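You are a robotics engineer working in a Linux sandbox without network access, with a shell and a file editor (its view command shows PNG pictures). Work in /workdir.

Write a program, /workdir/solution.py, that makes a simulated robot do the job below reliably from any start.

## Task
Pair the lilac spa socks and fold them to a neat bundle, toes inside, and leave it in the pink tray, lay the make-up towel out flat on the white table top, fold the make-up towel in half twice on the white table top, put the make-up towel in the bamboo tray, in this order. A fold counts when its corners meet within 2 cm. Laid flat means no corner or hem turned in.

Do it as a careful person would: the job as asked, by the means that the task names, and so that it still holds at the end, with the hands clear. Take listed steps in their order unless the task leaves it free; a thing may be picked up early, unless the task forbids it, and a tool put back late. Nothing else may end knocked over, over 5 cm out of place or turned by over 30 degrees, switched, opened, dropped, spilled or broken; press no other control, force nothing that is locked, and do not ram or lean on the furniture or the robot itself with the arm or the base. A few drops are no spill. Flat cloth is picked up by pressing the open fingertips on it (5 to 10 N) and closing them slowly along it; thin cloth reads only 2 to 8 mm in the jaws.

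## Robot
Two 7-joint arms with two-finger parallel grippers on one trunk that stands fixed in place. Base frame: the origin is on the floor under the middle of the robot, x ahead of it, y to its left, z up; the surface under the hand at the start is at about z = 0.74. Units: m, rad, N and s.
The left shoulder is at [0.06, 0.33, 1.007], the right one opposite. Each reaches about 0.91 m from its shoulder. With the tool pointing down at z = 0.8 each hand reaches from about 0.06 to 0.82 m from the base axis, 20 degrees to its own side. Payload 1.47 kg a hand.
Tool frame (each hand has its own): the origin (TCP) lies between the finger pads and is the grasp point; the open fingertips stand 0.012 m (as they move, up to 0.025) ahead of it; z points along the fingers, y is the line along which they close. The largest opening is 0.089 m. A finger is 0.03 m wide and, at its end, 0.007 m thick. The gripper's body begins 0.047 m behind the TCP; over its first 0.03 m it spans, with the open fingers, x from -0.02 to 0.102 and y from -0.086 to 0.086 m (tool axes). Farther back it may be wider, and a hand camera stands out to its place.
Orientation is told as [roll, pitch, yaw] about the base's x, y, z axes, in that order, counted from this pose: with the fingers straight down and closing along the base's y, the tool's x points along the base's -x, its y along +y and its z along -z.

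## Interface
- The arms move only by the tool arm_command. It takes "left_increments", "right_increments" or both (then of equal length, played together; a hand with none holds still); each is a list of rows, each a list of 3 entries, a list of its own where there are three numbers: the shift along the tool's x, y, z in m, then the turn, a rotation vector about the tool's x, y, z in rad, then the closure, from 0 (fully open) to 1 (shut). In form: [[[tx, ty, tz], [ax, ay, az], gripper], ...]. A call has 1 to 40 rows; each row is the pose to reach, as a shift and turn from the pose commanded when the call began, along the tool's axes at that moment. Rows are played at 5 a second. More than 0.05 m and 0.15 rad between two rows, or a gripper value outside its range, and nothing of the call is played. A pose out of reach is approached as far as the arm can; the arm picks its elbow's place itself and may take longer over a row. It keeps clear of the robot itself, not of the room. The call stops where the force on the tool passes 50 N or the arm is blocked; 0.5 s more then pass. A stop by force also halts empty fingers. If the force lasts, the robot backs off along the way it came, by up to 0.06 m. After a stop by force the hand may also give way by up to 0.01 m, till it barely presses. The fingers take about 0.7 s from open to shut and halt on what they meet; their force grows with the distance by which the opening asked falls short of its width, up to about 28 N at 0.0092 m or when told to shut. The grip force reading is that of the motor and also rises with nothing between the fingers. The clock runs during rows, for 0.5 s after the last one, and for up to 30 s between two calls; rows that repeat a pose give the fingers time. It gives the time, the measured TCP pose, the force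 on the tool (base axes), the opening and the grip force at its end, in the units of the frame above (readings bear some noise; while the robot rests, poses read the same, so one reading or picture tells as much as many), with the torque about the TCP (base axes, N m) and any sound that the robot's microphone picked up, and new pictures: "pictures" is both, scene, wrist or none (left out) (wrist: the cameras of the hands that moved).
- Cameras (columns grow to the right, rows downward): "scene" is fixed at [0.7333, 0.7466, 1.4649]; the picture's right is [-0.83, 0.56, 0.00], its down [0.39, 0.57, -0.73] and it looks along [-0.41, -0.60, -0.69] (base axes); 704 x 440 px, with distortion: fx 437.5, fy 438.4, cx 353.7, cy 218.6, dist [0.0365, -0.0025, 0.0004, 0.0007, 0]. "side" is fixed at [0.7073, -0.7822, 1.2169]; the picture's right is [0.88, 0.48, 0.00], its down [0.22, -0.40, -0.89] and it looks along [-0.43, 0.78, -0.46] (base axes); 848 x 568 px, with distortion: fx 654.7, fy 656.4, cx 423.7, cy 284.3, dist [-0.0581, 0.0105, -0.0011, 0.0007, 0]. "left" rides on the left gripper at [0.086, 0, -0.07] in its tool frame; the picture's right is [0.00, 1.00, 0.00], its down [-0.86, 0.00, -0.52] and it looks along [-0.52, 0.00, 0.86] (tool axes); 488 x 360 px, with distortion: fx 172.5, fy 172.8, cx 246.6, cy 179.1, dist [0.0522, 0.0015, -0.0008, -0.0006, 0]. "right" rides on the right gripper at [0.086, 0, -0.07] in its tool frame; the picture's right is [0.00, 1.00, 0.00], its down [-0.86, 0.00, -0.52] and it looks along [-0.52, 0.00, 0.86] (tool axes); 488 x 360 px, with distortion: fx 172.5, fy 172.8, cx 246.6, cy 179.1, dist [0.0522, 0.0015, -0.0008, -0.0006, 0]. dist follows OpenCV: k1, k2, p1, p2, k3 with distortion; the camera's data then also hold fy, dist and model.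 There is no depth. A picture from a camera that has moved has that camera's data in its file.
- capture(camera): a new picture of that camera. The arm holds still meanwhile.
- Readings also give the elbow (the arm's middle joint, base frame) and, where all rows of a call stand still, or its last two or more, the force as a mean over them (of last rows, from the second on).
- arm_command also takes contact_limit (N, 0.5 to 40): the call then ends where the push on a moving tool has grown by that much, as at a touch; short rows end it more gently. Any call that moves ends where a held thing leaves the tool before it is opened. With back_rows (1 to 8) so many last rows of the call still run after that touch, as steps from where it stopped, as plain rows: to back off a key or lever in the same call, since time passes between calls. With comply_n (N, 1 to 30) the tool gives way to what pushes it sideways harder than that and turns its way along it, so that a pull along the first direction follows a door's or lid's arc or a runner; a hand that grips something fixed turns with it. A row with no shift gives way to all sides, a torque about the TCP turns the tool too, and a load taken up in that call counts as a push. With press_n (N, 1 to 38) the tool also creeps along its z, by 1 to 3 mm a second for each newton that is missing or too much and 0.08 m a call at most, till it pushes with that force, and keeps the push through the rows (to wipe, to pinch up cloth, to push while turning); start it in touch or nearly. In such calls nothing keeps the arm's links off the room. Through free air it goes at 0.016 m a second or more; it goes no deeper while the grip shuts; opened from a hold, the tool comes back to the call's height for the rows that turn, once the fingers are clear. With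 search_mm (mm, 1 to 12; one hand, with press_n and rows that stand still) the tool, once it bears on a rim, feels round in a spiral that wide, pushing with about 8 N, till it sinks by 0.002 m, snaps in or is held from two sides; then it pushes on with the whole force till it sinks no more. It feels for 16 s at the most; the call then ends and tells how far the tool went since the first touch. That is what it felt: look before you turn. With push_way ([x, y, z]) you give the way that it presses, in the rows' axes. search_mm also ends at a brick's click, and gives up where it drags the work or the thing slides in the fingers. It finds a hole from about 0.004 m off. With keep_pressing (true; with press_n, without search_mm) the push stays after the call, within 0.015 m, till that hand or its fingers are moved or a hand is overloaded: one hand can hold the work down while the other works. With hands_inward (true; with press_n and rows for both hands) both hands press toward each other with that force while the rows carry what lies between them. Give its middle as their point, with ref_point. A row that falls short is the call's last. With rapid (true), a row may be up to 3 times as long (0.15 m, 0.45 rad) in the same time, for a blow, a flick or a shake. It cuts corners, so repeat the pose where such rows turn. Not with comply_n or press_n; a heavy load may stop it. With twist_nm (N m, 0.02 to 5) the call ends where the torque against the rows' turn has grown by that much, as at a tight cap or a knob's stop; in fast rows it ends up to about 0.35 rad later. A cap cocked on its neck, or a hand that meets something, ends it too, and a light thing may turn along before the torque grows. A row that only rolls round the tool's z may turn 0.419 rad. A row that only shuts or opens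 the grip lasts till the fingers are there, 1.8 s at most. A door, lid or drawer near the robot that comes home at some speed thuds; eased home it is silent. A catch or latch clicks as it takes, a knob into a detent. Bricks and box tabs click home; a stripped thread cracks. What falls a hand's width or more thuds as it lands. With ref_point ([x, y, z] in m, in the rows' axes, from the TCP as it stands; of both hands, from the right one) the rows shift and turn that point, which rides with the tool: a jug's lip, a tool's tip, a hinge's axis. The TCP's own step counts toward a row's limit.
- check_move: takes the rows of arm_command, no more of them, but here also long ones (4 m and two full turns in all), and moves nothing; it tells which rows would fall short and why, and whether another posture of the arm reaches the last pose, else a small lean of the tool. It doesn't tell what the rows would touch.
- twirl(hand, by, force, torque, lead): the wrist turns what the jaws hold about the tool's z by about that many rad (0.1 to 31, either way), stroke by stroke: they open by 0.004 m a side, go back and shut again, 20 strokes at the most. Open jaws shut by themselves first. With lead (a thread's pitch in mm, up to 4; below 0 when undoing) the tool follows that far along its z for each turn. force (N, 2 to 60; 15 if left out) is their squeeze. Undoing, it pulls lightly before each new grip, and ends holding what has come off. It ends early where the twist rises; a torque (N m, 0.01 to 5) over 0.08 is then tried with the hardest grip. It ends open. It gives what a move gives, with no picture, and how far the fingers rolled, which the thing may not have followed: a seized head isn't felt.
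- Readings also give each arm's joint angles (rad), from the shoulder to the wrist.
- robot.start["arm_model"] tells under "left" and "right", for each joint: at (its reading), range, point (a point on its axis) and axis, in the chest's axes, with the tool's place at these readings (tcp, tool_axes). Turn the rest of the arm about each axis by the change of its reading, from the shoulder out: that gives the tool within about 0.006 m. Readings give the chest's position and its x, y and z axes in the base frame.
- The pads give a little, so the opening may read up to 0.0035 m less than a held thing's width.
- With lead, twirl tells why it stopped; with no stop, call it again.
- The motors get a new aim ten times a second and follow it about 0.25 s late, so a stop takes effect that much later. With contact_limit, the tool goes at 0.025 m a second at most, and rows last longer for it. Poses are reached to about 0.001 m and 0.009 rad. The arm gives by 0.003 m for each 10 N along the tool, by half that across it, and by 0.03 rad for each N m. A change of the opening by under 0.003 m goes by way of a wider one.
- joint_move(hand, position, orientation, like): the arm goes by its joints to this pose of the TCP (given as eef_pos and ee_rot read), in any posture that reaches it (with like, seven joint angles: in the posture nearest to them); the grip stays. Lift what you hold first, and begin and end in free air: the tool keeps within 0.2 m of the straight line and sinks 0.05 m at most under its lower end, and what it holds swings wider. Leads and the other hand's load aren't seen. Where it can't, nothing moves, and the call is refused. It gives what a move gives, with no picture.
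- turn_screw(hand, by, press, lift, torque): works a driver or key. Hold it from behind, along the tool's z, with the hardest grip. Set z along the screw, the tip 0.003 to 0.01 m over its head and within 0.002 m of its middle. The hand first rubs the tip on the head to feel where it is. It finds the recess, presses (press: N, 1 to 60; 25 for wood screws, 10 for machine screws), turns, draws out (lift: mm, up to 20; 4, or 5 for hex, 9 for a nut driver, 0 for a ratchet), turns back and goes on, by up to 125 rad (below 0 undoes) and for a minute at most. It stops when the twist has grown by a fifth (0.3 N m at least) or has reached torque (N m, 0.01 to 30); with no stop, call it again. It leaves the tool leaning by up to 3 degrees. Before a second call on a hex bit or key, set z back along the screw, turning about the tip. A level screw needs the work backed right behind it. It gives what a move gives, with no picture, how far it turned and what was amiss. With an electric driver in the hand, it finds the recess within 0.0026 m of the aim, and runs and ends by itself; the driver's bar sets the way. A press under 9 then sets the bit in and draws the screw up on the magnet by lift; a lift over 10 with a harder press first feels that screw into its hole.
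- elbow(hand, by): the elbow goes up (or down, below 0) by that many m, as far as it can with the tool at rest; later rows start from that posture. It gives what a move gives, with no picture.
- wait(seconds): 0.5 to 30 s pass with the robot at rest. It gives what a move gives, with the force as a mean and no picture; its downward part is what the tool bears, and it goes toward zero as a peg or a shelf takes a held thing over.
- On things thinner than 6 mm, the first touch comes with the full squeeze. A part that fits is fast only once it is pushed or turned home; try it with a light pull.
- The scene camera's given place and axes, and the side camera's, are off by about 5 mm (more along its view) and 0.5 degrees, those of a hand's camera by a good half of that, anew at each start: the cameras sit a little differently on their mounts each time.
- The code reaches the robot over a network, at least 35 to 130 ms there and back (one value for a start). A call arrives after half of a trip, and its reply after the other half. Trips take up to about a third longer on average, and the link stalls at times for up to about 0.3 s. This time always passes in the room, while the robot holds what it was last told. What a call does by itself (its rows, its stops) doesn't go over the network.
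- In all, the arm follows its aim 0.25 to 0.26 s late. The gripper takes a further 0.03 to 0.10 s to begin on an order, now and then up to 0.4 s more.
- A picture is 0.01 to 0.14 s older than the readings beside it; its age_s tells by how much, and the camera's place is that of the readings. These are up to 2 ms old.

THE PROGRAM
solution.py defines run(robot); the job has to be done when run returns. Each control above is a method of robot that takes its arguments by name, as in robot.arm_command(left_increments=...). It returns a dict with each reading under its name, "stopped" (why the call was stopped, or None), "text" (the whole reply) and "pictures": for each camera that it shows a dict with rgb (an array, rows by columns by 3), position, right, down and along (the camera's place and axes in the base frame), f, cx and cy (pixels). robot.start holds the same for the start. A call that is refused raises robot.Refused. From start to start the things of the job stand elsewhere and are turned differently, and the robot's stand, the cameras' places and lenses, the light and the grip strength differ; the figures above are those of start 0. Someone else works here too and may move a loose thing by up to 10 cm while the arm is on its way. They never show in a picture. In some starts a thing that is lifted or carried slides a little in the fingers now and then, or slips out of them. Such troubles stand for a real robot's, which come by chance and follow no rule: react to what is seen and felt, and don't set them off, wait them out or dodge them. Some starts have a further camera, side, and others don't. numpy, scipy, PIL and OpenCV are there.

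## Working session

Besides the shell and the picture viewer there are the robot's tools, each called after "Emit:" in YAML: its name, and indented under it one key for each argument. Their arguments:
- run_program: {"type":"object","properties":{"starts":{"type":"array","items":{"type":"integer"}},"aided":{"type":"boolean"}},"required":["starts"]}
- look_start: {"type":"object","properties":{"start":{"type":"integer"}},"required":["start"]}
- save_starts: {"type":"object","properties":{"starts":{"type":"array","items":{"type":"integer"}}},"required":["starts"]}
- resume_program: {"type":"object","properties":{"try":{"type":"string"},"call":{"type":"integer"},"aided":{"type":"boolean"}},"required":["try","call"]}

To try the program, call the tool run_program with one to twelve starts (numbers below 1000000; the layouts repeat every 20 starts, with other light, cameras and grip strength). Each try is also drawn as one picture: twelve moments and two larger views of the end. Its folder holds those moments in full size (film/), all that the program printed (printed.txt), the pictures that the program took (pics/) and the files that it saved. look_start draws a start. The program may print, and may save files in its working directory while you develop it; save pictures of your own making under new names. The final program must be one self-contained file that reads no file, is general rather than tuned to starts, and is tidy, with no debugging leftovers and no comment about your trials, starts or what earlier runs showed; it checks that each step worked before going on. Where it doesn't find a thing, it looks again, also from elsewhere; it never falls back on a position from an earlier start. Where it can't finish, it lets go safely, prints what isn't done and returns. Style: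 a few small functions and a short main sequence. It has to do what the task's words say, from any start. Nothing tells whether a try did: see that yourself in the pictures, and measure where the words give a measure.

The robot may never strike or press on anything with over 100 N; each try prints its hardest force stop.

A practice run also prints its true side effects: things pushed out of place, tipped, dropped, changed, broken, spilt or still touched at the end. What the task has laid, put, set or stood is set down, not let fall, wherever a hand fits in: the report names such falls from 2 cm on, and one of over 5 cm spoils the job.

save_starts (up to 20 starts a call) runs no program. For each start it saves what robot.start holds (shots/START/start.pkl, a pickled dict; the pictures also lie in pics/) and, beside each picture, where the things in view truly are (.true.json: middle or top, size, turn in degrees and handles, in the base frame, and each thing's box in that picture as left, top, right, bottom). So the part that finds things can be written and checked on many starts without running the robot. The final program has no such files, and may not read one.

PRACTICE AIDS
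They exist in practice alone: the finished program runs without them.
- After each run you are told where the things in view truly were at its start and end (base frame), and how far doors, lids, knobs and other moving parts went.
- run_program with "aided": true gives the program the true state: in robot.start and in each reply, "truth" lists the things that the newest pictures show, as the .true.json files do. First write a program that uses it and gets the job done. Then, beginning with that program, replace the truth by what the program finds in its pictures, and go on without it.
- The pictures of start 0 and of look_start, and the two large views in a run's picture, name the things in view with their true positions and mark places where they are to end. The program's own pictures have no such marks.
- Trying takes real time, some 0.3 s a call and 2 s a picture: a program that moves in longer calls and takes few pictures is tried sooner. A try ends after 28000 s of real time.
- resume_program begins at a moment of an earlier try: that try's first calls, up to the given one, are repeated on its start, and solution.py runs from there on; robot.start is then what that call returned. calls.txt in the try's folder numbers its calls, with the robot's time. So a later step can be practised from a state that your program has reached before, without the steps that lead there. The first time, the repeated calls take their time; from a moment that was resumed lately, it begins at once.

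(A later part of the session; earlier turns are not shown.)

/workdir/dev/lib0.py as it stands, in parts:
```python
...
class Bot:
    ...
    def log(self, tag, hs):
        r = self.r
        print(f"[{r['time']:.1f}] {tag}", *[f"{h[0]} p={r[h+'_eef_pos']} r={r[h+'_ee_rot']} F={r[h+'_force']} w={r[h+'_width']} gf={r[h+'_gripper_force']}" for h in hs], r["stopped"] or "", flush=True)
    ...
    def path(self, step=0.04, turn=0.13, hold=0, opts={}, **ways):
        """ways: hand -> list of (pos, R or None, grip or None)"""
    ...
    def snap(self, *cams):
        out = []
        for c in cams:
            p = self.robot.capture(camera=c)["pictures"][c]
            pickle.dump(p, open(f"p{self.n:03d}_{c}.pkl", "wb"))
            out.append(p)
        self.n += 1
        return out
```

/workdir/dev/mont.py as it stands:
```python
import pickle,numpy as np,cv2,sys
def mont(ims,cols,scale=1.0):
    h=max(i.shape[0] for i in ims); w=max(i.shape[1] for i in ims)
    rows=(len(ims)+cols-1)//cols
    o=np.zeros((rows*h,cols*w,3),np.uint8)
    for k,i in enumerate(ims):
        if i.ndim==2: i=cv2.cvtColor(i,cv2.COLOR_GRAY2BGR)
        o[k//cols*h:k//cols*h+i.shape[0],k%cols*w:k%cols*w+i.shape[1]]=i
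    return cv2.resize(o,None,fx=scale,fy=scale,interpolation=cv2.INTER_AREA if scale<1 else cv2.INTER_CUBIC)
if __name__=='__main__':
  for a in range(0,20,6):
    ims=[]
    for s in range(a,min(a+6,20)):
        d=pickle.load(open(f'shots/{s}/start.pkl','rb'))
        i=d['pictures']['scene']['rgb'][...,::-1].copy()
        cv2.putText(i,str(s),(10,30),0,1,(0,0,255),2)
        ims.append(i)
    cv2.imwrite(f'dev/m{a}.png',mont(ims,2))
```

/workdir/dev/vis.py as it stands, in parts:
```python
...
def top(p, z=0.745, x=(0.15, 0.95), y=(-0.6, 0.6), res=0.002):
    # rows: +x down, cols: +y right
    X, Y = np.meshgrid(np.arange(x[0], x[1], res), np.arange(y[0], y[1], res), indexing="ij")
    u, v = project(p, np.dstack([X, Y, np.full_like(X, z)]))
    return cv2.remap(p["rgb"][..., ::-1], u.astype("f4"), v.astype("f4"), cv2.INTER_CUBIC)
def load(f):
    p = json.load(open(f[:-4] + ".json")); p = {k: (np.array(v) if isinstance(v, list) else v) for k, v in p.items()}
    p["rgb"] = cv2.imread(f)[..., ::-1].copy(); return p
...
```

View /workdir/dev/a.png

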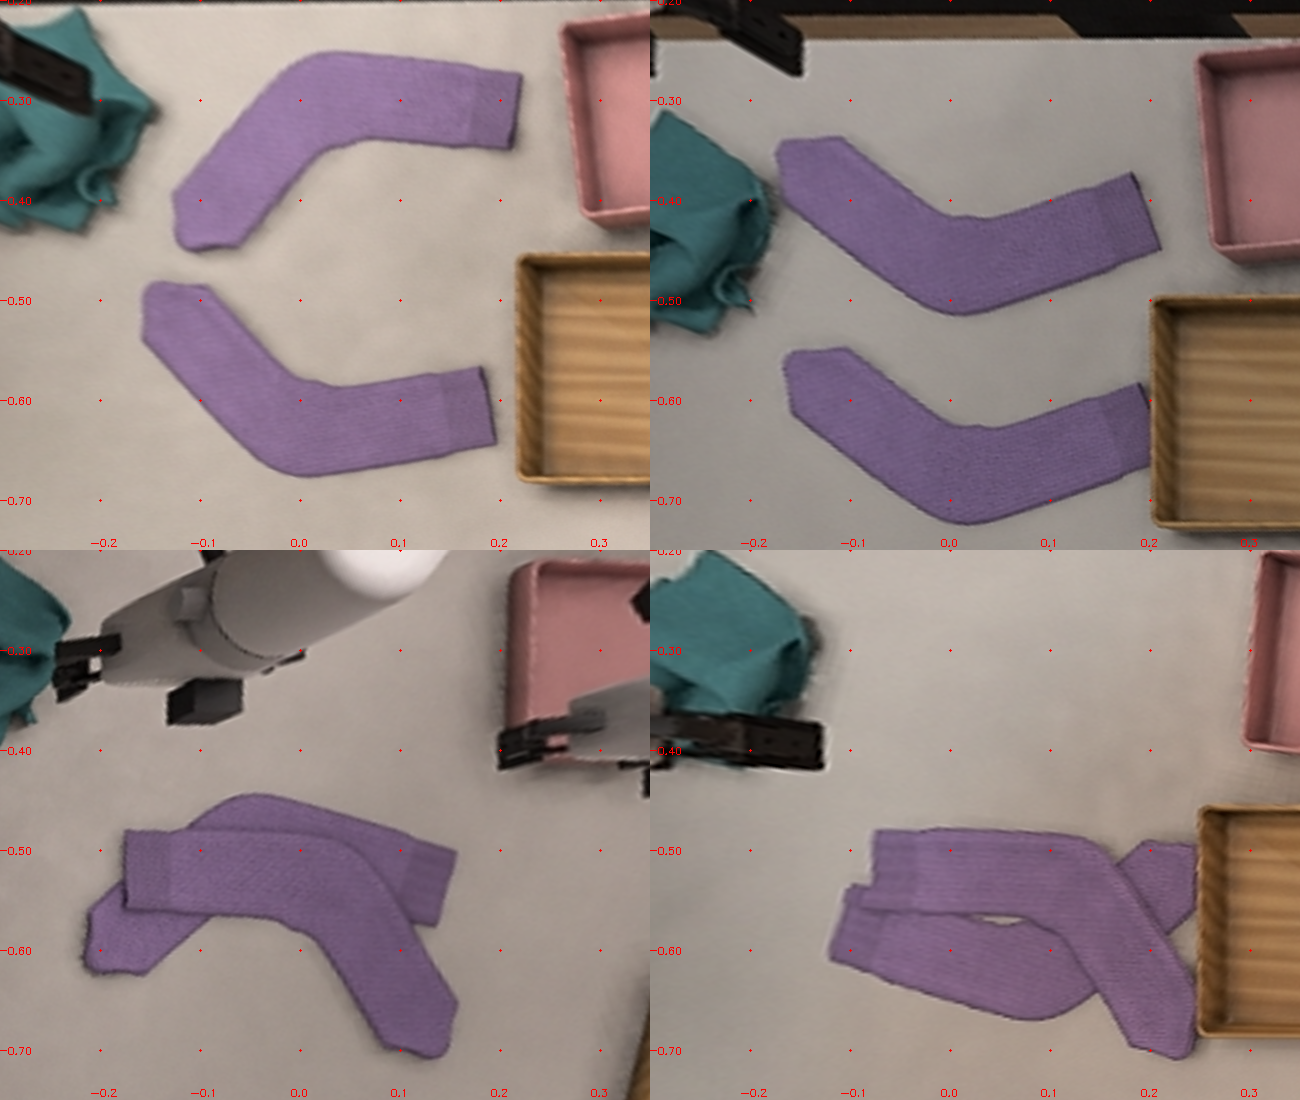

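```bash
cd /workdir; python3 - <<'E'
import sys; sys.path.insert(0,'dev')
from vis import *; from mont import mont
plot=np.full((900,900,3),255,np.uint8)
for s in range(20):
    d=pickle.load(open(f'shots/{s}/start.pkl','rb'))
    for c,p in d['pictures'].items():
        T=top(p,0.745,(0.25,0.95),(-0.65,0.55),0.004).astype('f4')
        valid=T.sum(2)>60
        W=top(p,0.745,(0.3,0.9),(-0.35,0.2),0.004).astype('f4').reshape(-1,3)
        W=W[(W.min(1)>70)&(W.max(1)<250)]
        L=np.log(W[:,[2,0]]/W[:,[1]]); L=L[(np.abs(L-[0.05,-0.05])<0.2).all(1)]
        wb=np.median(L,0)
        print(s,c,wb.round(2),int(np.median(W[:,1])),end=' | ')
        T=cv2.GaussianBlur(T,(0,0),0.7)
        t=T[valid][::7]; L=np.log((t[:,[2,0]]+4)/(t[:,[1]]+4))-wb
        for l,col in zip(L,t):
            x,y=int(520+l[0]*450),int(400-l[1]*450)
            if 0<=x<900 and 0<=y<900: plot[y,x]=col
    print()
for a in np.arange(-1,1,0.2):
    cv2.putText(plot,f'{a:.1f}',(int(520+a*450)-10,890),0,0.4,(0,0,0)); cv2.putText(plot,f'{a:.1f}',(0,int(400-a*450)+4),0,0.4,(0,0,0))
cv2.imwrite('dev/a.png',plot)
E
```

```text
0 scene [ 0.07 -0.07] 175 | 0 right [ 0.08 -0.07] 146 | 0 left [ 0.09 -0.06] 133 | 0 side [ 0.08 -0.04] 141 | 
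1 scene [ 0.1  -0.11] 114 | 1 right [ 0.09 -0.11] 129 | 1 left [ 0.12 -0.12] 131 | 1 side [ 0.13 -0.12] 132 | 
2 scene [ 0.05 -0.06] 194 | 2 right [ 0.07 -0.09] 165 | 2 left [ 0.04 -0.08] 175 | 2 side [ 0.09 -0.09] 169 | 
3 scene [ 0.04 -0.04] 142 | 3 right [ 0.08 -0.06] 140 | 3 left [ 0.07 -0.04] 140 | 3 side [ 0.01 -0.01] 152 | 
4 scene [-0.02  0.01] 164 | 4 right [0.01 0.  ] 150 | 4 left [-0.03  0.02] 137 | 4 side [0. 0.] 147 | 
5 scene [ 0.08 -0.09] 145 | 5 right [ 0.05 -0.08] 156 | 5 left [ 0.08 -0.11] 150 | 5 side [ 0.14 -0.13] 153 | 
6 scene [ 0.05 -0.06] 163 | 6 right [ 0.05 -0.06] 146 | 6 left [ 0.07 -0.07] 175 | 6 side [ 0.12 -0.09] 170 | 
7 scene [ 0.09 -0.08] 148 | 7 right [ 0.07 -0.09] 135 | 7 left [ 0.07 -0.08] 136 | 7 side [ 0.08 -0.08] 143 | 
8 scene [ 0.07 -0.1 ] 146 | 8 right [ 0.04 -0.06] 165 | 8 left [ 0.06 -0.1 ] 134 | 8 side [ 0.09 -0.09] 132 | 
9 scene [ 0.07 -0.1 ] 178 | 9 right [ 0.08 -0.1 ] 185 | 9 left [ 0.07 -0.09] 165 | 9 side [ 0.09 -0.13] 167 | 
10 scene [ 0.04 -0.07] 156 | 10 right [ 0.04 -0.04] 134 | 10 left [ 0.02 -0.04] 145 | 10 side [ 0.04 -0.06] 132 | 
11 scene [ 0.06 -0.06] 153 | 11 right [ 0.09 -0.08] 143 | 11 left [ 0.1  -0.08] 144 | 11 side [ 0.06 -0.05] 167 | 
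12 scene [ 0.02 -0.09] 145 | 12 right [ 0.16 -0.13] 135 | 12 left [ 0.11 -0.12] 147 | 12 side [ 0.14 -0.11] 175 | 
13 scene [ 0.04 -0.06] 106 | 13 right [ 0.08 -0.05] 101 | 13 left [ 0.1  -0.08] 101 | 13 side [ 0.05 -0.06] 125 | 
14 scene [ 0.07 -0.06] 174 | 14 right [ 0.05 -0.04] 161 | 14 left [ 0.03 -0.04] 140 | 14 side [ 0.02 -0.03] 170 | 
15 scene [ 0.08 -0.05] 148 | 15 right [ 0.05 -0.06] 165 | 15 left [ 0.1  -0.06] 142 | 15 side [ 0.08 -0.06] 152 | 
16 scene [ 0.05 -0.05] 176 | 16 right [ 0.02 -0.04] 194 | 16 left [ 0.07 -0.07] 176 | 16 side [ 0.07 -0.06] 181 | 
17 scene [ 0.05 -0.05] 177 | 17 right [ 0.01 -0.02] 171 | 17 left [ 0.08 -0.06] 159 | 17 side [ 0.08 -0.07] 161 | 
18 scene [ 0.03 -0.03] 151 | 18 right [ 0.03 -0.03] 149 | 18 left [ 0.01 -0.01] 154 | 18 side [ 0.02 -0.03] 176 | 
19 scene [ 0.06 -0.06] 174 | 19 right [ 0.04 -0.06] 179 | 19 left [ 0.01 -0.04] 190 | 19 side [ 0.05 -0.06] 170 | 
```

View /workdir/dev/a.png

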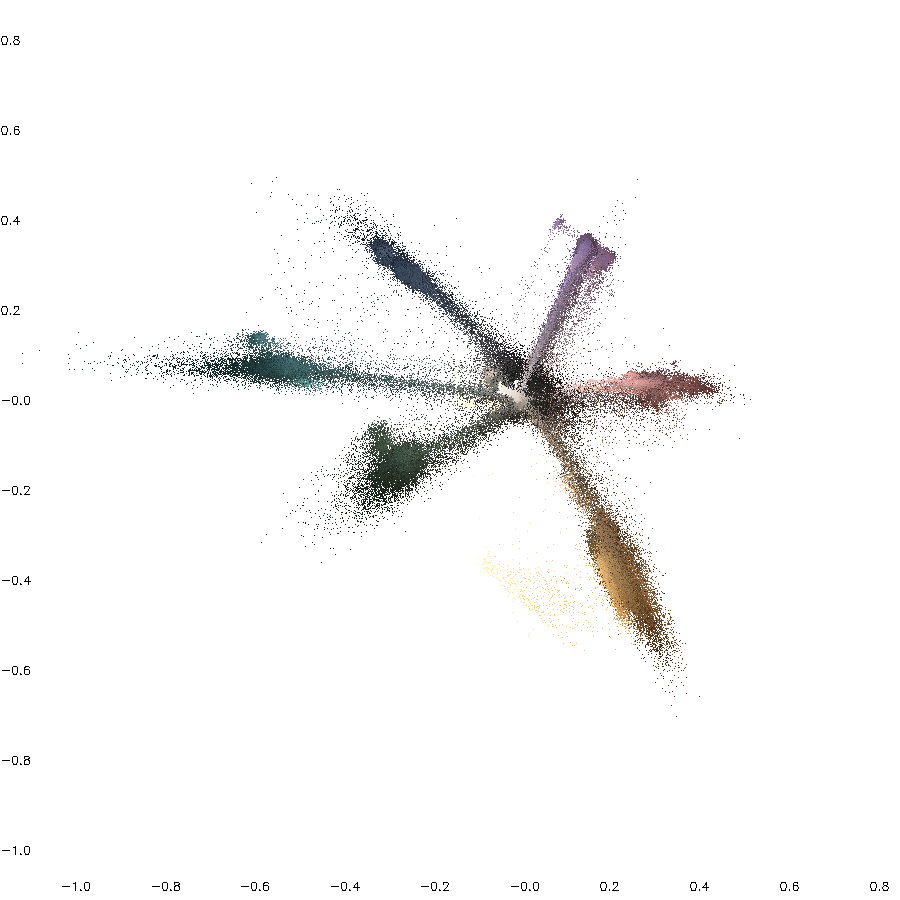

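```bash
cd /workdir; mkdir -p src; cat > src/a_head.py <<'E'
import itertools
import math

import cv2
import numpy as np
from scipy import ndimage, optimize, spatial
from scipy.spatial.transform import Rotation

HANDS = ("left", "right")
DOWN = np.diag([-1.0, 1.0, -1.0])
TABLE = 0.74
OPEN = 0.089
E
cat > src/c_see.py <<'E'

# ---------------------------------------------------------------- seeing

CELL = 0.002
ORIGIN = np.array([0.10, -0.90])
GRID = ORIGIN + CELL * np.dstack(np.mgrid[:470, :900])
# Hue (degrees), its tolerance and the usual strength, in log(R/G), log(B/G) against the white table.
COLOURS = {"sock": (66, 24, 0.33), "towel": (173, 15, 0.52), "pink": (6, 22, 0.26), "wood": (-62, 25, 0.40),
           "blue": (132, 22, 0.38), "green": (210, 20, 0.30)}


def project(pic, points):
    """Pixel columns and rows of base-frame points; far outside the picture for what is behind it."""
    v = points - pic["position"]
    depth = np.maximum(v @ pic["along"], 1e-3)
    x, y = v @ pic["right"] / depth, v @ pic["down"] / depth
    k1, k2, p1, p2, k3 = pic.get("dist", np.zeros(5))
    r2 = np.minimum(x * x + y * y, 4.0)
    gain = 1 + r2 * (k1 + r2 * (k2 + r2 * k3))
    u = pic["f"] * (x * gain + 2 * p1 * x * y + p2 * (r2 + 2 * x * x)) + pic["cx"]
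    w = pic.get("fy", pic["f"]) * (y * gain + p1 * (r2 + 2 * y * y) + 2 * p2 * x * y) + pic["cy"]
    return np.where(r2 < 4.0, u, -99), w


def cells(points):
    """Grid rows and columns of table points."""
    return (np.asarray(points)[..., :2] - ORIGIN) / CELL


def sample(image, points):
    """Values of a table map at table points."""
    index = np.moveaxis(cells(np.atleast_2d(points)), -1, 0)
    return ndimage.map_coordinates(image.astype("f4", copy=False), index, order=1, mode="nearest")


def paint(*polygons):
    """Table map that is true inside the polygons."""
    image = np.zeros(GRID.shape[:2], np.uint8)
    for polygon in polygons:
        cv2.fillPoly(image, [np.round(cells(polygon)[:, ::-1] * 16).astype(np.int32)], 1, shift=4)
    return image > 0


def blobs(mask, least):
    """Connected parts of a table map with at least that area, the largest first."""
    count, labels, stats, _ = cv2.connectedComponentsWithStats(mask.astype(np.uint8))
    order = 1 + np.argsort(-stats[1:count, cv2.CC_STAT_AREA])
    return [labels == i for i in order if stats[i, cv2.CC_STAT_AREA] * CELL ** 2 >= least]


def outline(mask):
    """Outer contour of the largest part of a table map, as table points."""
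    contours, _ = cv2.findContours(mask.astype(np.uint8), cv2.RETR_EXTERNAL, cv2.CHAIN_APPROX_NONE)
    return ORIGIN + CELL * max(contours, key=cv2.contourArea)[:, 0, ::-1]


class Plan:
    """A picture laid onto a level plane: its colours and where it shows that plane."""

    def __init__(self, pic, height=0.005, wrist=True):
        self.pic = pic
        u, v = project(pic, np.dstack([GRID, np.full(GRID.shape[:2], TABLE + height)]))
        self.uv = u.astype("f4"), v.astype("f4")
        rgb = self.warp(cv2.GaussianBlur(pic["rgb"].astype("f4"), (0, 0), 0.6))
        clear = np.ones(pic["rgb"].shape[:2], np.uint8)
        if wrist:
            clear[gripper_pixels(pic)] = 0
        self.seen = self.warp(clear.astype("f4")) > 0.99
        self.light = rgb.mean(2)
        chroma = np.log((rgb[..., [0, 2]] + 4) / (rgb[..., [1]] + 4))
        white = self.seen & (rgb.min(2) > 60) & (rgb.max(2) < 250) & (np.abs(chroma - [0.06, -0.06]).max(2) < 0.14)
        chroma -= np.median(chroma[white], 0) if white.sum() > 200 else [0.06, -0.06]
        self.strength = np.hypot(chroma[..., 0], chroma[..., 1])
        self.hue = np.degrees(np.arctan2(chroma[..., 1], chroma[..., 0]))

    def warp(self, image):
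        return cv2.remap(image, *self.uv, cv2.INTER_LINEAR)

    def mask(self, colour, share=0.42):
        hue, tolerance, strength = COLOURS[colour]
        near = np.abs((self.hue - hue + 180) % 360 - 180) < tolerance
        found = (near & self.seen & (self.strength > share * strength)).astype(np.uint8)
        return cv2.morphologyEx(found, cv2.MORPH_OPEN, np.ones((2, 2), np.uint8), anchor=(0, 0)) > 0 if False else ndimage.binary_opening(found, np.ones((2, 2)))


def gripper_pixels(pic):
    """What the hand's own body and black fingers hide in its camera's picture."""
    rgb = cv2.GaussianBlur(pic["rgb"], (0, 0), 1.2).astype(int)
    rows = rgb.shape[0]
    black = (rgb.max(2) < 70) & (np.ptp(rgb, axis=2) < 8 + 0.15 * rgb.max(2))
    black[:int(0.52 * rows)] = False
    black[int(0.885 * rows):] = True
    labels, _ = ndimage.label(ndimage.binary_opening(black, iterations=2))
    return ndimage.binary_dilation(labels == labels[-4, rgb.shape[1] // 2], iterations=4)
E
cat > dev/t_sock.py <<'E'
import sys,pickle,json; sys.path.insert(0,'dev')
from mont import mont
exec(open('src/a_head.py').read()+open('src/c_see.py').read())
def turn(a): return np.array([[np.cos(a),-np.sin(a)],[np.sin(a),np.cos(a)]])
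a=np.radians(180-55)
f=np.array([np.cos(a),np.sin(a)]); n=np.array([f[1],-f[0]])
T=np.array([[0.19,0.038],[0.19,-0.038],[0,-0.045],-0.045*n,0.16*f-0.04*n,0.21*f-0.012*n,0.21*f+0.012*n,0.16*f+0.04*n,[0.02,0.042]])
acc=[]
U=np.dstack(np.meshgrid(np.arange(-0.18,0.22,0.0005),np.arange(-0.08,0.22,0.0005)))
for s in [0,2,3,4,5,6,7,9,12,14,16]:
    d=pickle.load(open(f'shots/{s}/start.pkl','rb'))
    P=Plan(d['pictures']['scene'],0.004,False); m=P.mask('sock')
    for b in blobs(m,0.028):
        c=outline(b); best=None
        for side in(1,-1):
          for a0 in np.arange(0,6.28,0.8):
            def pts(x): return (T*[1,side])@turn(x[2]).T+x[:2]
            def res(x):
                q=((c[::4]-x[:2])@turn(x[2]))*[1,side]
                return [cv2.pointPolygonTest((T*1000).astype('f4'),tuple(map(float,p*1000)),True) for p in q]
            r=optimize.least_squares(res,[*(c.mean(0)-turn(a0)@[0.02,0.04*side]),a0],diff_step=1e-3,max_nfev=20)
            if best is None or r.cost<best[0]: best=(r.cost,r.x,side)
        print(s,b.sum()*4e-6,np.sqrt(2*best[0]/len(c[::4])),best[1],best[2])
        acc.append(sample(b,(U*[1,best[2]])@turn(best[1][2]).T+best[1][:2]))
A=np.median(acc,0)
cs,_=cv2.findContours((cv2.GaussianBlur(A,(0,0),1.5)>0.5).astype('u1'),0,1)
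p=cv2.approxPolyDP(max(cs,key=len),2.5,True)[:,0]
print((p*0.5+[-180,-80]).round().astype(int).tolist())
i=cv2.cvtColor((np.mean(acc,0)*255).astype('u1'),8); cv2.polylines(i,[p],True,(0,0,255))
cv2.imwrite('dev/a.png',i)
E
python3 dev/t_sock.py
```

```text
0 0.033951999999999996 3.4292779485813236 [ 0.63610473 -0.00487807  1.74492739] 1
0 0.033852 3.7114786668131194 [0.28877737 0.02057266 1.44800372] -1
2 0.03538 5.403286680414307 [0.3333303  0.04208512 1.46317198] -1
2 0.035151999999999996 4.873122186062923 [0.68676707 0.04324562 1.75730644] 1
3 0.035991999999999996 5.871049268008553 [0.47292022 0.00518548 1.90655909] 1
3 0.034968 4.745609456532284 [0.68336476 0.00853899 1.89731863] 1
4 0.034963999999999995 4.885958839488029 [0.29618186 0.08325647 4.76867464] 1
4 0.033984 4.944079623528807 [0.57256026 0.12696176 4.71883702] 1
5 0.035132 4.949972705620992 [ 0.42249534 -0.05228924  4.5079336 ] -1
5 0.034892 4.826264825123706 [ 0.63315484 -0.05141816  4.44519186] -1
6 0.034148 3.9030102336163113 [0.27057948 0.06172398 4.82750165] 1
6 0.033968 3.642045227535699 [0.6208339  0.02590496 4.48221226] -1
7 0.035612 5.643427848622014 [0.51574303 0.07846424 4.7885142 ] 1
7 0.035344 5.372404407465972 [0.23826744 0.06877448 4.71299448] 1
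9 0.035339999999999996 5.00599478603814 [0.61972771 0.07100981 1.77658299] 1
9 0.03414 5.485540287315235 [0.26148795 0.07988961 1.27961169] -1
12 0.035364 5.112309511350387 [0.46389355 0.08128221 1.87921268] 1
12 0.035103999999999996 4.948135690353953 [0.67271374 0.04439489 1.70518927] 1
14 0.034204 3.8642271397310823 [0.51708284 0.18934844 4.71397665] 1
14 0.033668 4.359274152808742 [0.2451749  0.1712189  4.68557402] 1
16 0.036123999999999996 6.211359953978562 [0.62579063 0.05256512 4.54238496] -1
16 0.036104 6.017246744691747 [0.26580067 0.05180396 5.04179254] 1
[[196, -38], [192, -42], [152, -43], [128, -46], [70, -46], [6, -42], [-14, -38], [-28, -31], [-48, -14], [-68, 12], [-111, 76], [-138, 120], [-138, 130], [-134, 142], [-132, 158], [-129, 172], [-120, 180], [-108, 182], [-86, 174], [-73, 172], [-66, 168], [-2, 71], [12, 58], [28, 54], [37, 48], [48, 44], [64, 42], [134, 42], [163, 38], [188, 38], [199, 34], [201, 20], [198, -9], [199, -25]]
```

View /workdir/dev/a.png

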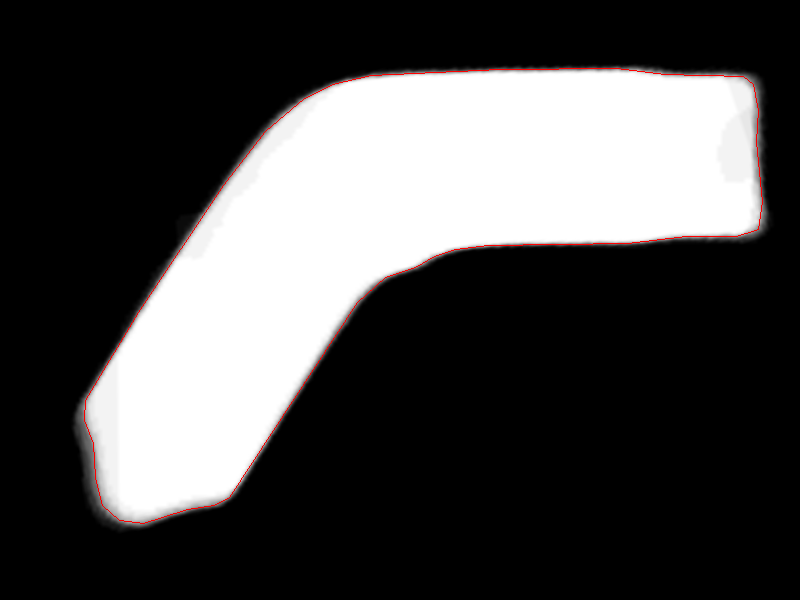

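```bash
cd /workdir; python3 - <<'E'
import re
s=open('src/c_see.py').read()
s=s.replace('''        found = (near & self.seen & (self.strength > share * strength)).astype(np.uint8)
        return cv2.morphologyEx(found, cv2.MORPH_OPEN, np.ones((2, 2), np.uint8), anchor=(0, 0)) > 0 if False else ndimage.binary_opening(found, np.ones((2, 2)))
''','''        return ndimage.binary_opening(near & self.seen & (self.strength > share * strength), np.ones((2, 2)))
''')
open('src/c_see.py','w').write(s)
E
cat > src/b_geo.py <<'E'


# ---------------------------------------------------------------- geometry

def unit(v):
    return np.asarray(v, float) / max(np.linalg.norm(v), 1e-9)


def way(angle):
    return np.array([math.cos(angle), math.sin(angle)])


def heading(v):
    return math.atan2(v[1], v[0])


def across(v):
    """The vector turned a quarter turn to its left."""
    return np.array([-v[1], v[0]])


def turned(points, angle):
    return np.asarray(points) @ np.array([way(angle), across(way(angle))])


def wrap(angle):
    return (angle + math.pi) % math.tau - math.pi


def gap(a, b):
    return float(np.linalg.norm(np.asarray(a) - b))


def at(point, height):
    """The place that high above a table point."""
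    return np.array([point[0], point[1], TABLE + height])


def hand_axes(yaw, lean=(0.0, 0.0)):
    """Tool axes with the fingers down at that yaw, then leant so that they point towards lean (rad)."""
    tip = Rotation.from_rotvec([lean[1], -lean[0], 0.0])
    return (tip * Rotation.from_euler("z", yaw)).as_matrix() @ DOWN


def mirrored(points, a, b):
    """Points mirrored in the line that takes a to b."""
    n = unit(b - a)
    return points - 2 * np.multiply.outer((points - (a + b) / 2) @ n, n)


def rim_points(polygon, step=0.002):
    """Evenly spaced points round a polygon."""
    closed = np.vstack([polygon, polygon[:1]])
    run = np.r_[0, np.cumsum(np.linalg.norm(np.diff(closed, axis=0), axis=1))]
    return np.column_stack([np.interp(np.arange(0, run[-1], step), run, column) for column in closed.T])
E
cat > src/d_sock_see.py <<'E'


# A sock lying flat: the origin is at the ankle, the leg runs along x and the foot bends towards +y.
SOCK = np.array([(202, -38), (150, -41), (75, -43), (10, -40), (-10, -35), (-24, -28), (-42, -11), (-62, 14),
                 (-132, 123), (-124, 172), (-107, 183), (-61, 169), (4, 72), (18, 59), (52, 45), (140, 43),
                 (203, 38)]) / 1000
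LEG, FOOT, KNEE = 0.203, 0.212, math.radians(123.6)


class Sock:
    """A flat sock: its ankle, the headings of its leg and foot, and the side to which the foot bends."""

    def __init__(self, pose, side):
        self.pose, self.side = np.array(pose, float), side
        self.ankle, self.leg, self.foot = self.pose[:2], way(pose[2]), way(pose[3])
        self.cuff, self.toe = self.ankle + LEG * self.leg, self.ankle + FOOT * self.foot
        shape = SOCK * [1, side]
        in_foot = np.clip(0.5 + SOCK @ unit(way(KNEE) - way(0)) / 0.08, 0, 1)[:, None]
        self.shape = (self.ankle + (1 - in_foot) * turned(shape, pose[2])
                      + in_foot * turned(shape, pose[3] - side * KNEE))

    def point(self, from_end, end):
        """The point of the middle line that far from the "cuff" or the "toe"."""
        return self.cuff - from_end * self.leg if end == "cuff" else self.toe - from_end * self.foot


def sock_guesses(mask):
    """Poses in which a sock's shape lies within the mask."""
    rows, columns = np.nonzero(mask)
    low = np.array([rows.min(), columns.min()])
    coarse = cv2.resize(mask[low[0]:rows.max() + 3, low[1]:columns.max() + 3].astype("f4"), None, fx=1 / 3, fy=1 / 3,
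                        interpolation=cv2.INTER_AREA)
    coarse = np.pad(coarse, 4)
    guesses = []
    for side, angle in itertools.product((1, -1), np.radians(np.arange(0, 360, 4))):
        stamp = np.zeros((81, 81), "f4")
        corners = turned(SOCK * [1, side], angle)[:, ::-1] / (3 * CELL) + 40
        cv2.fillPoly(stamp, [np.round(corners * 16).astype(np.int32)], 1, shift=4)
        score = cv2.filter2D(coarse, -1, stamp / stamp.sum(), borderType=cv2.BORDER_CONSTANT)
        for peak in np.argwhere((score == ndimage.maximum_filter(score, 7)) & (score > 0.6)):
            ankle = ORIGIN + CELL * (low + 3 * (peak - 4) + 1)
            guesses.append((score[tuple(peak)], Sock([*ankle, angle, angle + side * KNEE], side)))
    return [sock for _, sock in sorted(guesses, key=lambda guess: -guess[0])[:60]]


def fit_socks(mask, seen, count):
    """The one or two socks that best explain the mask, and how well they do (0 to 1)."""
    guesses = sock_guesses(mask) if mask.any() else []
    if len(guesses) < count:
        return [], 0.0
    thin = np.s_[::2, ::2]
    shapes = [np.packbits((paint(sock.shape) & seen)[thin]) for sock in guesses]
    target = np.packbits(mask[thin])
    best = min(itertools.combinations(range(len(guesses)), count),
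               key=lambda pick: np.bitwise_count((shapes[pick[0]] | shapes[pick[-1]]) ^ target).sum())
    sides = [guesses[i].side for i in best]
    edge = GRID[mask & ~ndimage.binary_erosion(mask | ~seen)]

    def socks_at(x):
        return [Sock(pose, side) for pose, side in zip(x.reshape(-1, 4), sides)]

    def misfit(x):
        rims = np.vstack([rim_points(sock.shape, 0.001) for sock in socks_at(x)])
        return spatial.cKDTree(rims).query(edge)[0]

    first = np.concatenate([guesses[i].pose for i in best])
    scale = np.tile([0.01, 0.01, 0.07, 0.07], count)
    step = optimize.least_squares(lambda d: misfit(first + scale * (d - 10)), np.full(len(first), 10.0),
                                  loss="cauchy", f_scale=0.003, diff_step=0.01, max_nfev=25).x
    socks = socks_at(first + scale * (step - 10))
    union = paint(*(sock.shape for sock in socks)) & seen
    return socks, (union & mask).sum() / (union | mask).sum()
E
cat > dev/t_sock2.py <<'E'
import sys,pickle,json,time; sys.path.insert(0,'dev')
from mont import mont
exec(''.join(open(f'src/{n}.py').read() for n in ['a_head','b_geo','c_see','d_sock_see']))
ims=[]
for s in range(20):
    d=pickle.load(open(f'shots/{s}/start.pkl','rb'))
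    t=time.time()
    P=Plan(d['pictures']['scene'],0.004,False); m=P.mask('sock'); m=np.any(blobs(m,0.002),0)
    socks,q=fit_socks(m,P.seen,2)
    print(s,round(q,3),[(k.pose.round(3),k.side,round(np.degrees(abs(wrap(k.pose[3]-k.pose[2]))))) for k in socks],round(time.time()-t,2))
    i=P.warp(d['pictures']['scene']['rgb'][...,::-1].copy())
    for k in socks: cv2.polylines(i,[np.round(cells(k.shape)[:,::-1]).astype('i4')],True,(0,255,0))
    ims.append(i[30:340,310:630])
cv2.imwrite('dev/a.png',mont(ims,5,0.9))
E
python3 dev/t_sock2.py
```

```text
0 0.965 [(array([ 0.639, -0.011,  1.739,  3.897]), 1, 124), (array([ 0.287,  0.015,  1.459, -0.713]), -1, 124)] 0.96
1 0.945 [(array([ 0.487,  0.008,  1.463, -0.722]), -1, 125), (array([ 0.423, -0.017,  1.701,  3.887]), 1, 125)] 0.87
2 0.974 [(array([ 0.332,  0.037,  1.475, -0.7  ]), -1, 125), (array([0.689, 0.038, 1.739, 3.92 ]), 1, 125)] 0.63
3 0.958 [(array([ 4.750e-01, -1.000e-03,  1.879e+00,  4.066e+00]), 1, 125), (array([0.686, 0.005, 1.882, 4.065]), 1, 125)] 0.99
4 0.956 [(array([0.293, 0.09 , 4.772, 6.912]), 1, 123), (array([0.569, 0.135, 4.736, 6.862]), 1, 122)] 1.03
5 0.972 [(array([ 0.425, -0.047,  4.511,  2.354]), -1, 124), (array([ 0.636, -0.046,  4.447,  2.286]), -1, 124)] 0.87
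6 0.973 [(array([0.624, 0.03 , 4.482, 2.322]), -1, 124), (array([0.267, 0.067, 4.828, 6.977]), 1, 123)] 0.71
7 0.973 [(array([0.238, 0.073, 4.693, 6.883]), 1, 125), (array([0.514, 0.083, 4.774, 6.956]), 1, 125)] 0.86
8 0.958 [(array([0.649, 0.114, 4.449, 2.289]), -1, 124), (array([0.289, 0.082, 5.023, 7.181]), 1, 124)] 0.7
9 0.957 [(array([0.623, 0.066, 1.774, 3.933]), 1, 124), (array([ 0.258,  0.074,  1.294, -0.884]), -1, 125)] 0.7
10 0.924 [(array([ 0.523,  0.093,  1.363, -0.798]), -1, 124), (array([0.283, 0.174, 4.729, 6.893]), 1, 124)] 0.88
11 0.966 [(array([0.634, 0.077, 4.39 , 2.238]), -1, 123), (array([0.523, 0.121, 4.693, 6.837]), 1, 123)] 0.57
12 0.969 [(array([0.467, 0.076, 1.871, 4.033]), 1, 124), (array([0.674, 0.037, 1.692, 3.853]), 1, 124)] 0.7
13 0.967 [(array([0.472, 0.067, 1.677, 3.845]), 1, 124), (array([ 0.532,  0.046,  1.242, -0.921]), -1, 124)] 0.71
14 0.964 [(array([0.241, 0.172, 4.706, 6.859]), 1, 123), (array([0.514, 0.195, 4.719, 6.864]), 1, 123)] 0.64
15 0.979 [(array([0.525, 0.027, 4.681, 6.853]), 1, 124), (array([ 0.479, -0.046,  1.269, -0.889]), -1, 124)] 0.58
16 0.956 [(array([0.628, 0.056, 4.554, 2.363]), -1, 126), (array([0.263, 0.057, 5.022, 7.208]), 1, 125)] 0.61
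17 0.96 [(array([ 0.481,  0.012,  1.331, -0.824]), -1, 123), (array([ 0.273,  0.027,  1.443, -0.732]), -1, 125)] 0.66
18 0.963 [(array([ 0.43 , -0.009,  1.88 ,  4.052]), 1, 124), (array([ 0.488,  0.027,  1.343, -0.821]), -1, 124)] 0.7
19 0.971 [(array([ 0.534, -0.035,  1.248, -0.902]), -1, 123), (array([ 0.478, -0.045,  1.759,  3.924]), 1, 124)] 0.64
```

View /workdir/dev/a.png

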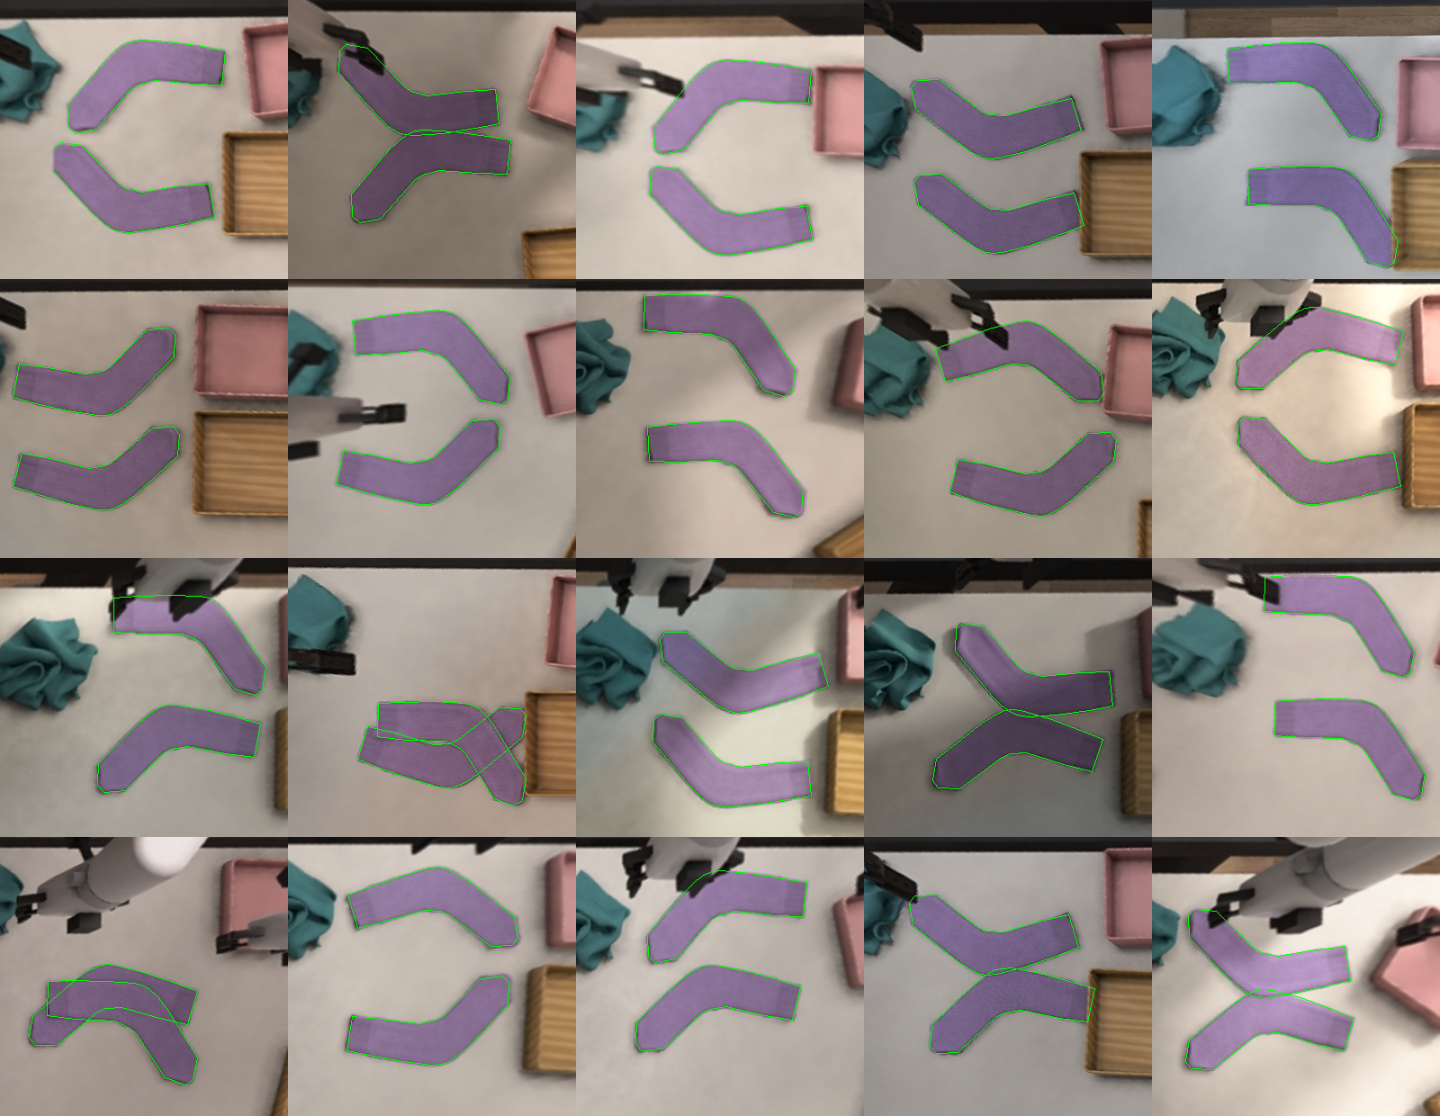

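```bash
cd /workdir; cat > src/e_arms.py <<'E'


# ---------------------------------------------------------------- moving

SHOULDER = {"left": np.array([0.06, 0.33]), "right": np.array([0.06, -0.33])}
SIGN = {"left": 1, "right": -1}


class Pose:
    """Where a hand is to be: place, yaw (counted on without wrapping), lean, opening; None keeps what it has."""

    def __init__(self, place=None, yaw=None, lean=None, opening=None):
        self.parts = place, yaw, lean, opening

    def after(self, before):
        """This pose as one vector, filled in from the one before."""
        kept = before[:3], before[3], before[4:6], before[6]
        return np.hstack([old if new is None else new for old, new in zip(kept, self.parts)])


class Arms:
    """The robot's controls in base-frame terms."""

    def __init__(self, robot):
        self.robot, self.reply = robot, robot.start
        self.opening = {hand: OPEN if self.width(hand) > 0.08 else self.width(hand) * (self.width(hand) > 0.03)
                        for hand in HANDS}
        self.yaw = {hand: SIGN[hand] * 2.5 for hand in HANDS}

    def place(self, hand):
        return np.array(self.reply[hand + "_eef_pos"])

    def axes(self, hand):
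        return Rotation.from_euler("xyz", self.reply[hand + "_ee_rot"]).as_matrix() @ DOWN

    def width(self, hand):
        return self.reply[hand + "_width"]

    def state(self, hand):
        axes = self.axes(hand)
        lean = unit(axes[:2, 2]) * math.acos(np.clip(-axes[2, 2], -1, 1))
        level = hand_axes(0.0, -lean) @ DOWN @ axes
        self.yaw[hand] += wrap(heading(-level[:2, 0]) - self.yaw[hand])
        return np.hstack([self.place(hand), self.yaw[hand], lean, self.opening[hand]])

    def rows(self, hand, states):
        place, axes = self.place(hand), self.axes(hand)
        return [[(axes.T @ (s[:3] - place)).tolist(),
                 Rotation.from_matrix(axes.T @ hand_axes(s[3], s[4:6])).as_rotvec().tolist(),
                 float(np.clip(1 - s[6] / OPEN, 0, 1))] for s in states]

    def tracks(self, paths, speed):
        """Row by row states along the hands' paths, which are passed in step."""
        tracks = {hand: [self.state(hand)] for hand in paths}
        for poses in zip(*paths.values()):
            ends = {hand: (tracks[hand][-1], pose.after(tracks[hand][-1])) for hand, pose in zip(paths, poses)}
            count = max(max(gap(a[:3], b[:3]) / (speed / 5), (abs(b[3] - a[3]) + gap(a[4:6], b[4:6])) / 0.135, 1)
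                        for a, b in ends.values())
            for hand, (a, b) in ends.items():
                tracks[hand] += list(np.linspace(a, b, math.ceil(count) + 1)[1:])
        return {hand: np.array(track[1:]) for hand, track in tracks.items()}

    def move(self, paths, speed=0.22, **options):
        """Follows a list of poses for each hand named; true unless the robot stopped the move."""
        tracks = self.tracks(paths, speed)
        while len(next(iter(tracks.values()))):
            count = min(40, *(1 + np.sum(np.cumsum(np.abs(np.diff(t[:, 3:6], axis=0)).sum(1)) < 2.7)
                              for t in tracks.values()))
            rows = {hand + "_increments": self.rows(hand, track[:count]) for hand, track in tracks.items()}
            self.reply = self.robot.arm_command(**rows, **options)
            if self.reply["stopped"]:
                return False
            for hand, track in tracks.items():
                self.yaw[hand], self.opening[hand] = track[count - 1, [3, 6]]
            tracks = {hand: track[count:] for hand, track in tracks.items()}
        return True

    def picture(self, camera):
        return self.robot.capture(camera=camera)["pictures"][camera]


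def wrist_yaw(hand, point, yaw):
    """That yaw, counted so that it lies within the wrist's range over the point."""
    middle = heading(point[:2] - SHOULDER[hand]) + SIGN[hand] * math.pi
    return middle + wrap(yaw - middle)
E
cat > dev/dbg.py <<'E'


class Spy:
    def __init__(self, robot):
        self._r = robot; self.start = robot.start; self.Refused = robot.Refused; self.n = 0
    def __getattr__(self, name):
        f = getattr(self._r, name)
        def call(**kw):
            import time as _t
            t0=_t.time()
            r = f(**kw); self.n += 1
            if name == "capture":
                print(f"  #{self.n} capture {kw['camera']}")
            elif name == "check_move":
                print(f"  #{self.n} check_move", r["text"][:300].replace("\n"," | "))
            else:
                hs = [h for h in HANDS if h + "_increments" in kw] or HANDS
                o = {k: v for k, v in kw.items() if not k.endswith("_increments")}
                n = len(kw.get(hs[0] + "_increments", []))
                extra=[l for l in r["text"].split("\n") if not l.startswith(("left_","right_","time:","chest","left joints","right joints"))]
                print(f"  #{self.n} [{r['time']:.1f}|{_t.time()-t0:.0f}] {name[:3]} {n} {o or ''}", *[f"{h[0].upper()} p={r[h+'_eef_pos']} r={r[h+'_ee_rot']} F={r[h+'_force']} w={r[h+'_width']} g={r[h+'_gripper_force']}" for h in hs], *extra, flush=True)
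            return r
        return call
E
cat > dev/e2.py <<'E'

def yaw_for(hand, point, inward, prefer):
    ys=[wrist_yaw(hand, point, heading(inward)+s*math.pi/2) for s in (1,-1)]
    return min(ys,key=lambda y:abs(y-prefer))

def local(sock, p):
    q=np.array(p)/1000*[1,sock.side]
    return sock.ankle+turned(q, sock.pose[2] if p[0]>0 else sock.pose[3]-sock.side*KNEE)

def run(robot):
    A=Arms(Spy(robot))
    A.yaw={'left':0.,'right':0.}
    A.move({'left':[Pose((0.42,0.15,1.1),0.,(0.1,0))],'right':[Pose((0.42,-0.15,1.1),0.,(0.1,0))]})
    P=[Plan(A.picture(h),0.004) for h in HANDS]
    m=P[0].mask('sock')|P[1].mask('sock'); m=np.any(blobs(m,0.002),0)
    socks,q=fit_socks(m,P[0].seen|P[1].seen,2)
    socks.sort(key=lambda s:s.ankle[0])
    print(q,[(s.pose,s.side) for s in socks])
    mv,base=socks
    def grips(s):
        a,b=local(s,(195,38)),local(s,(-66,169))
        n=across(unit(b-a)); n*=np.sign(n@(s.ankle-a))
        return a,b,n
    a,b,n=grips(mv); ta,tb,tn=grips(base)
    order=['left','right'] if a[1]>b[1] else ['right','left']
    src=dict(zip(order,(a,b))); dst=dict(zip(order,(ta,tb)))
    yaw={h:yaw_for(h,src[h],n,SIGN[h]*1.5) for h in HANDS}
    dy=wrap(heading(tb-ta)-heading(b-a))
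    A.move({h:[Pose(at(src[h]+0.006*n,0.12),yaw[h],(0,0),0.044)] for h in HANDS})
    A.move({h:[Pose(at(src[h]+0.006*n,0.036))]*2 for h in HANDS})
    for h in HANDS: A.picture(h)
    A.move({h:[Pose()]*2 for h in HANDS},press_n=6)
    A.move({h:[Pose(opening=w) for w in (0.03,0.015,0,0)] for h in HANDS},press_n=6)
    for h in HANDS: A.picture(h)
    A.move({h:[Pose(at(src[h]+0.01*n,0.05)),Pose(at(src[h]+0.04*n,0.12)),Pose(at(src[h]+0.10*n,0.20))] for h in HANDS},0.15)
    for h in HANDS+('side',): A.picture(h)
    r=0.135
    A.move({h:[Pose(at(dst[h]+(r+0.03)*tn,0.20),yaw[h]+dy)]+[Pose(at(dst[h]+(r*(1-math.cos(t))+0.008)*tn,0.036+r*math.sin(t))) for t in np.radians([80,60,40,20,0])] for h in HANDS},0.12)
    for h in HANDS+('side',): A.picture(h)
    A.move({h:[Pose(opening=0.03),Pose(at(dst[h],0.08))] for h in HANDS},0.1)
    A.move({'left':[Pose((0.5,0.15,1.0),0.,(0.,0),OPEN)],'right':[Pose((0.5,-0.15,1.0),0.,(0.,0),OPEN)]})
    for h in HANDS+('side',): A.picture(h)
E
cat src/a_head.py src/b_geo.py src/c_see.py src/d_sock_see.py src/e_arms.py dev/dbg.py dev/e2.py > solution.py
```

```text
(no output)
```

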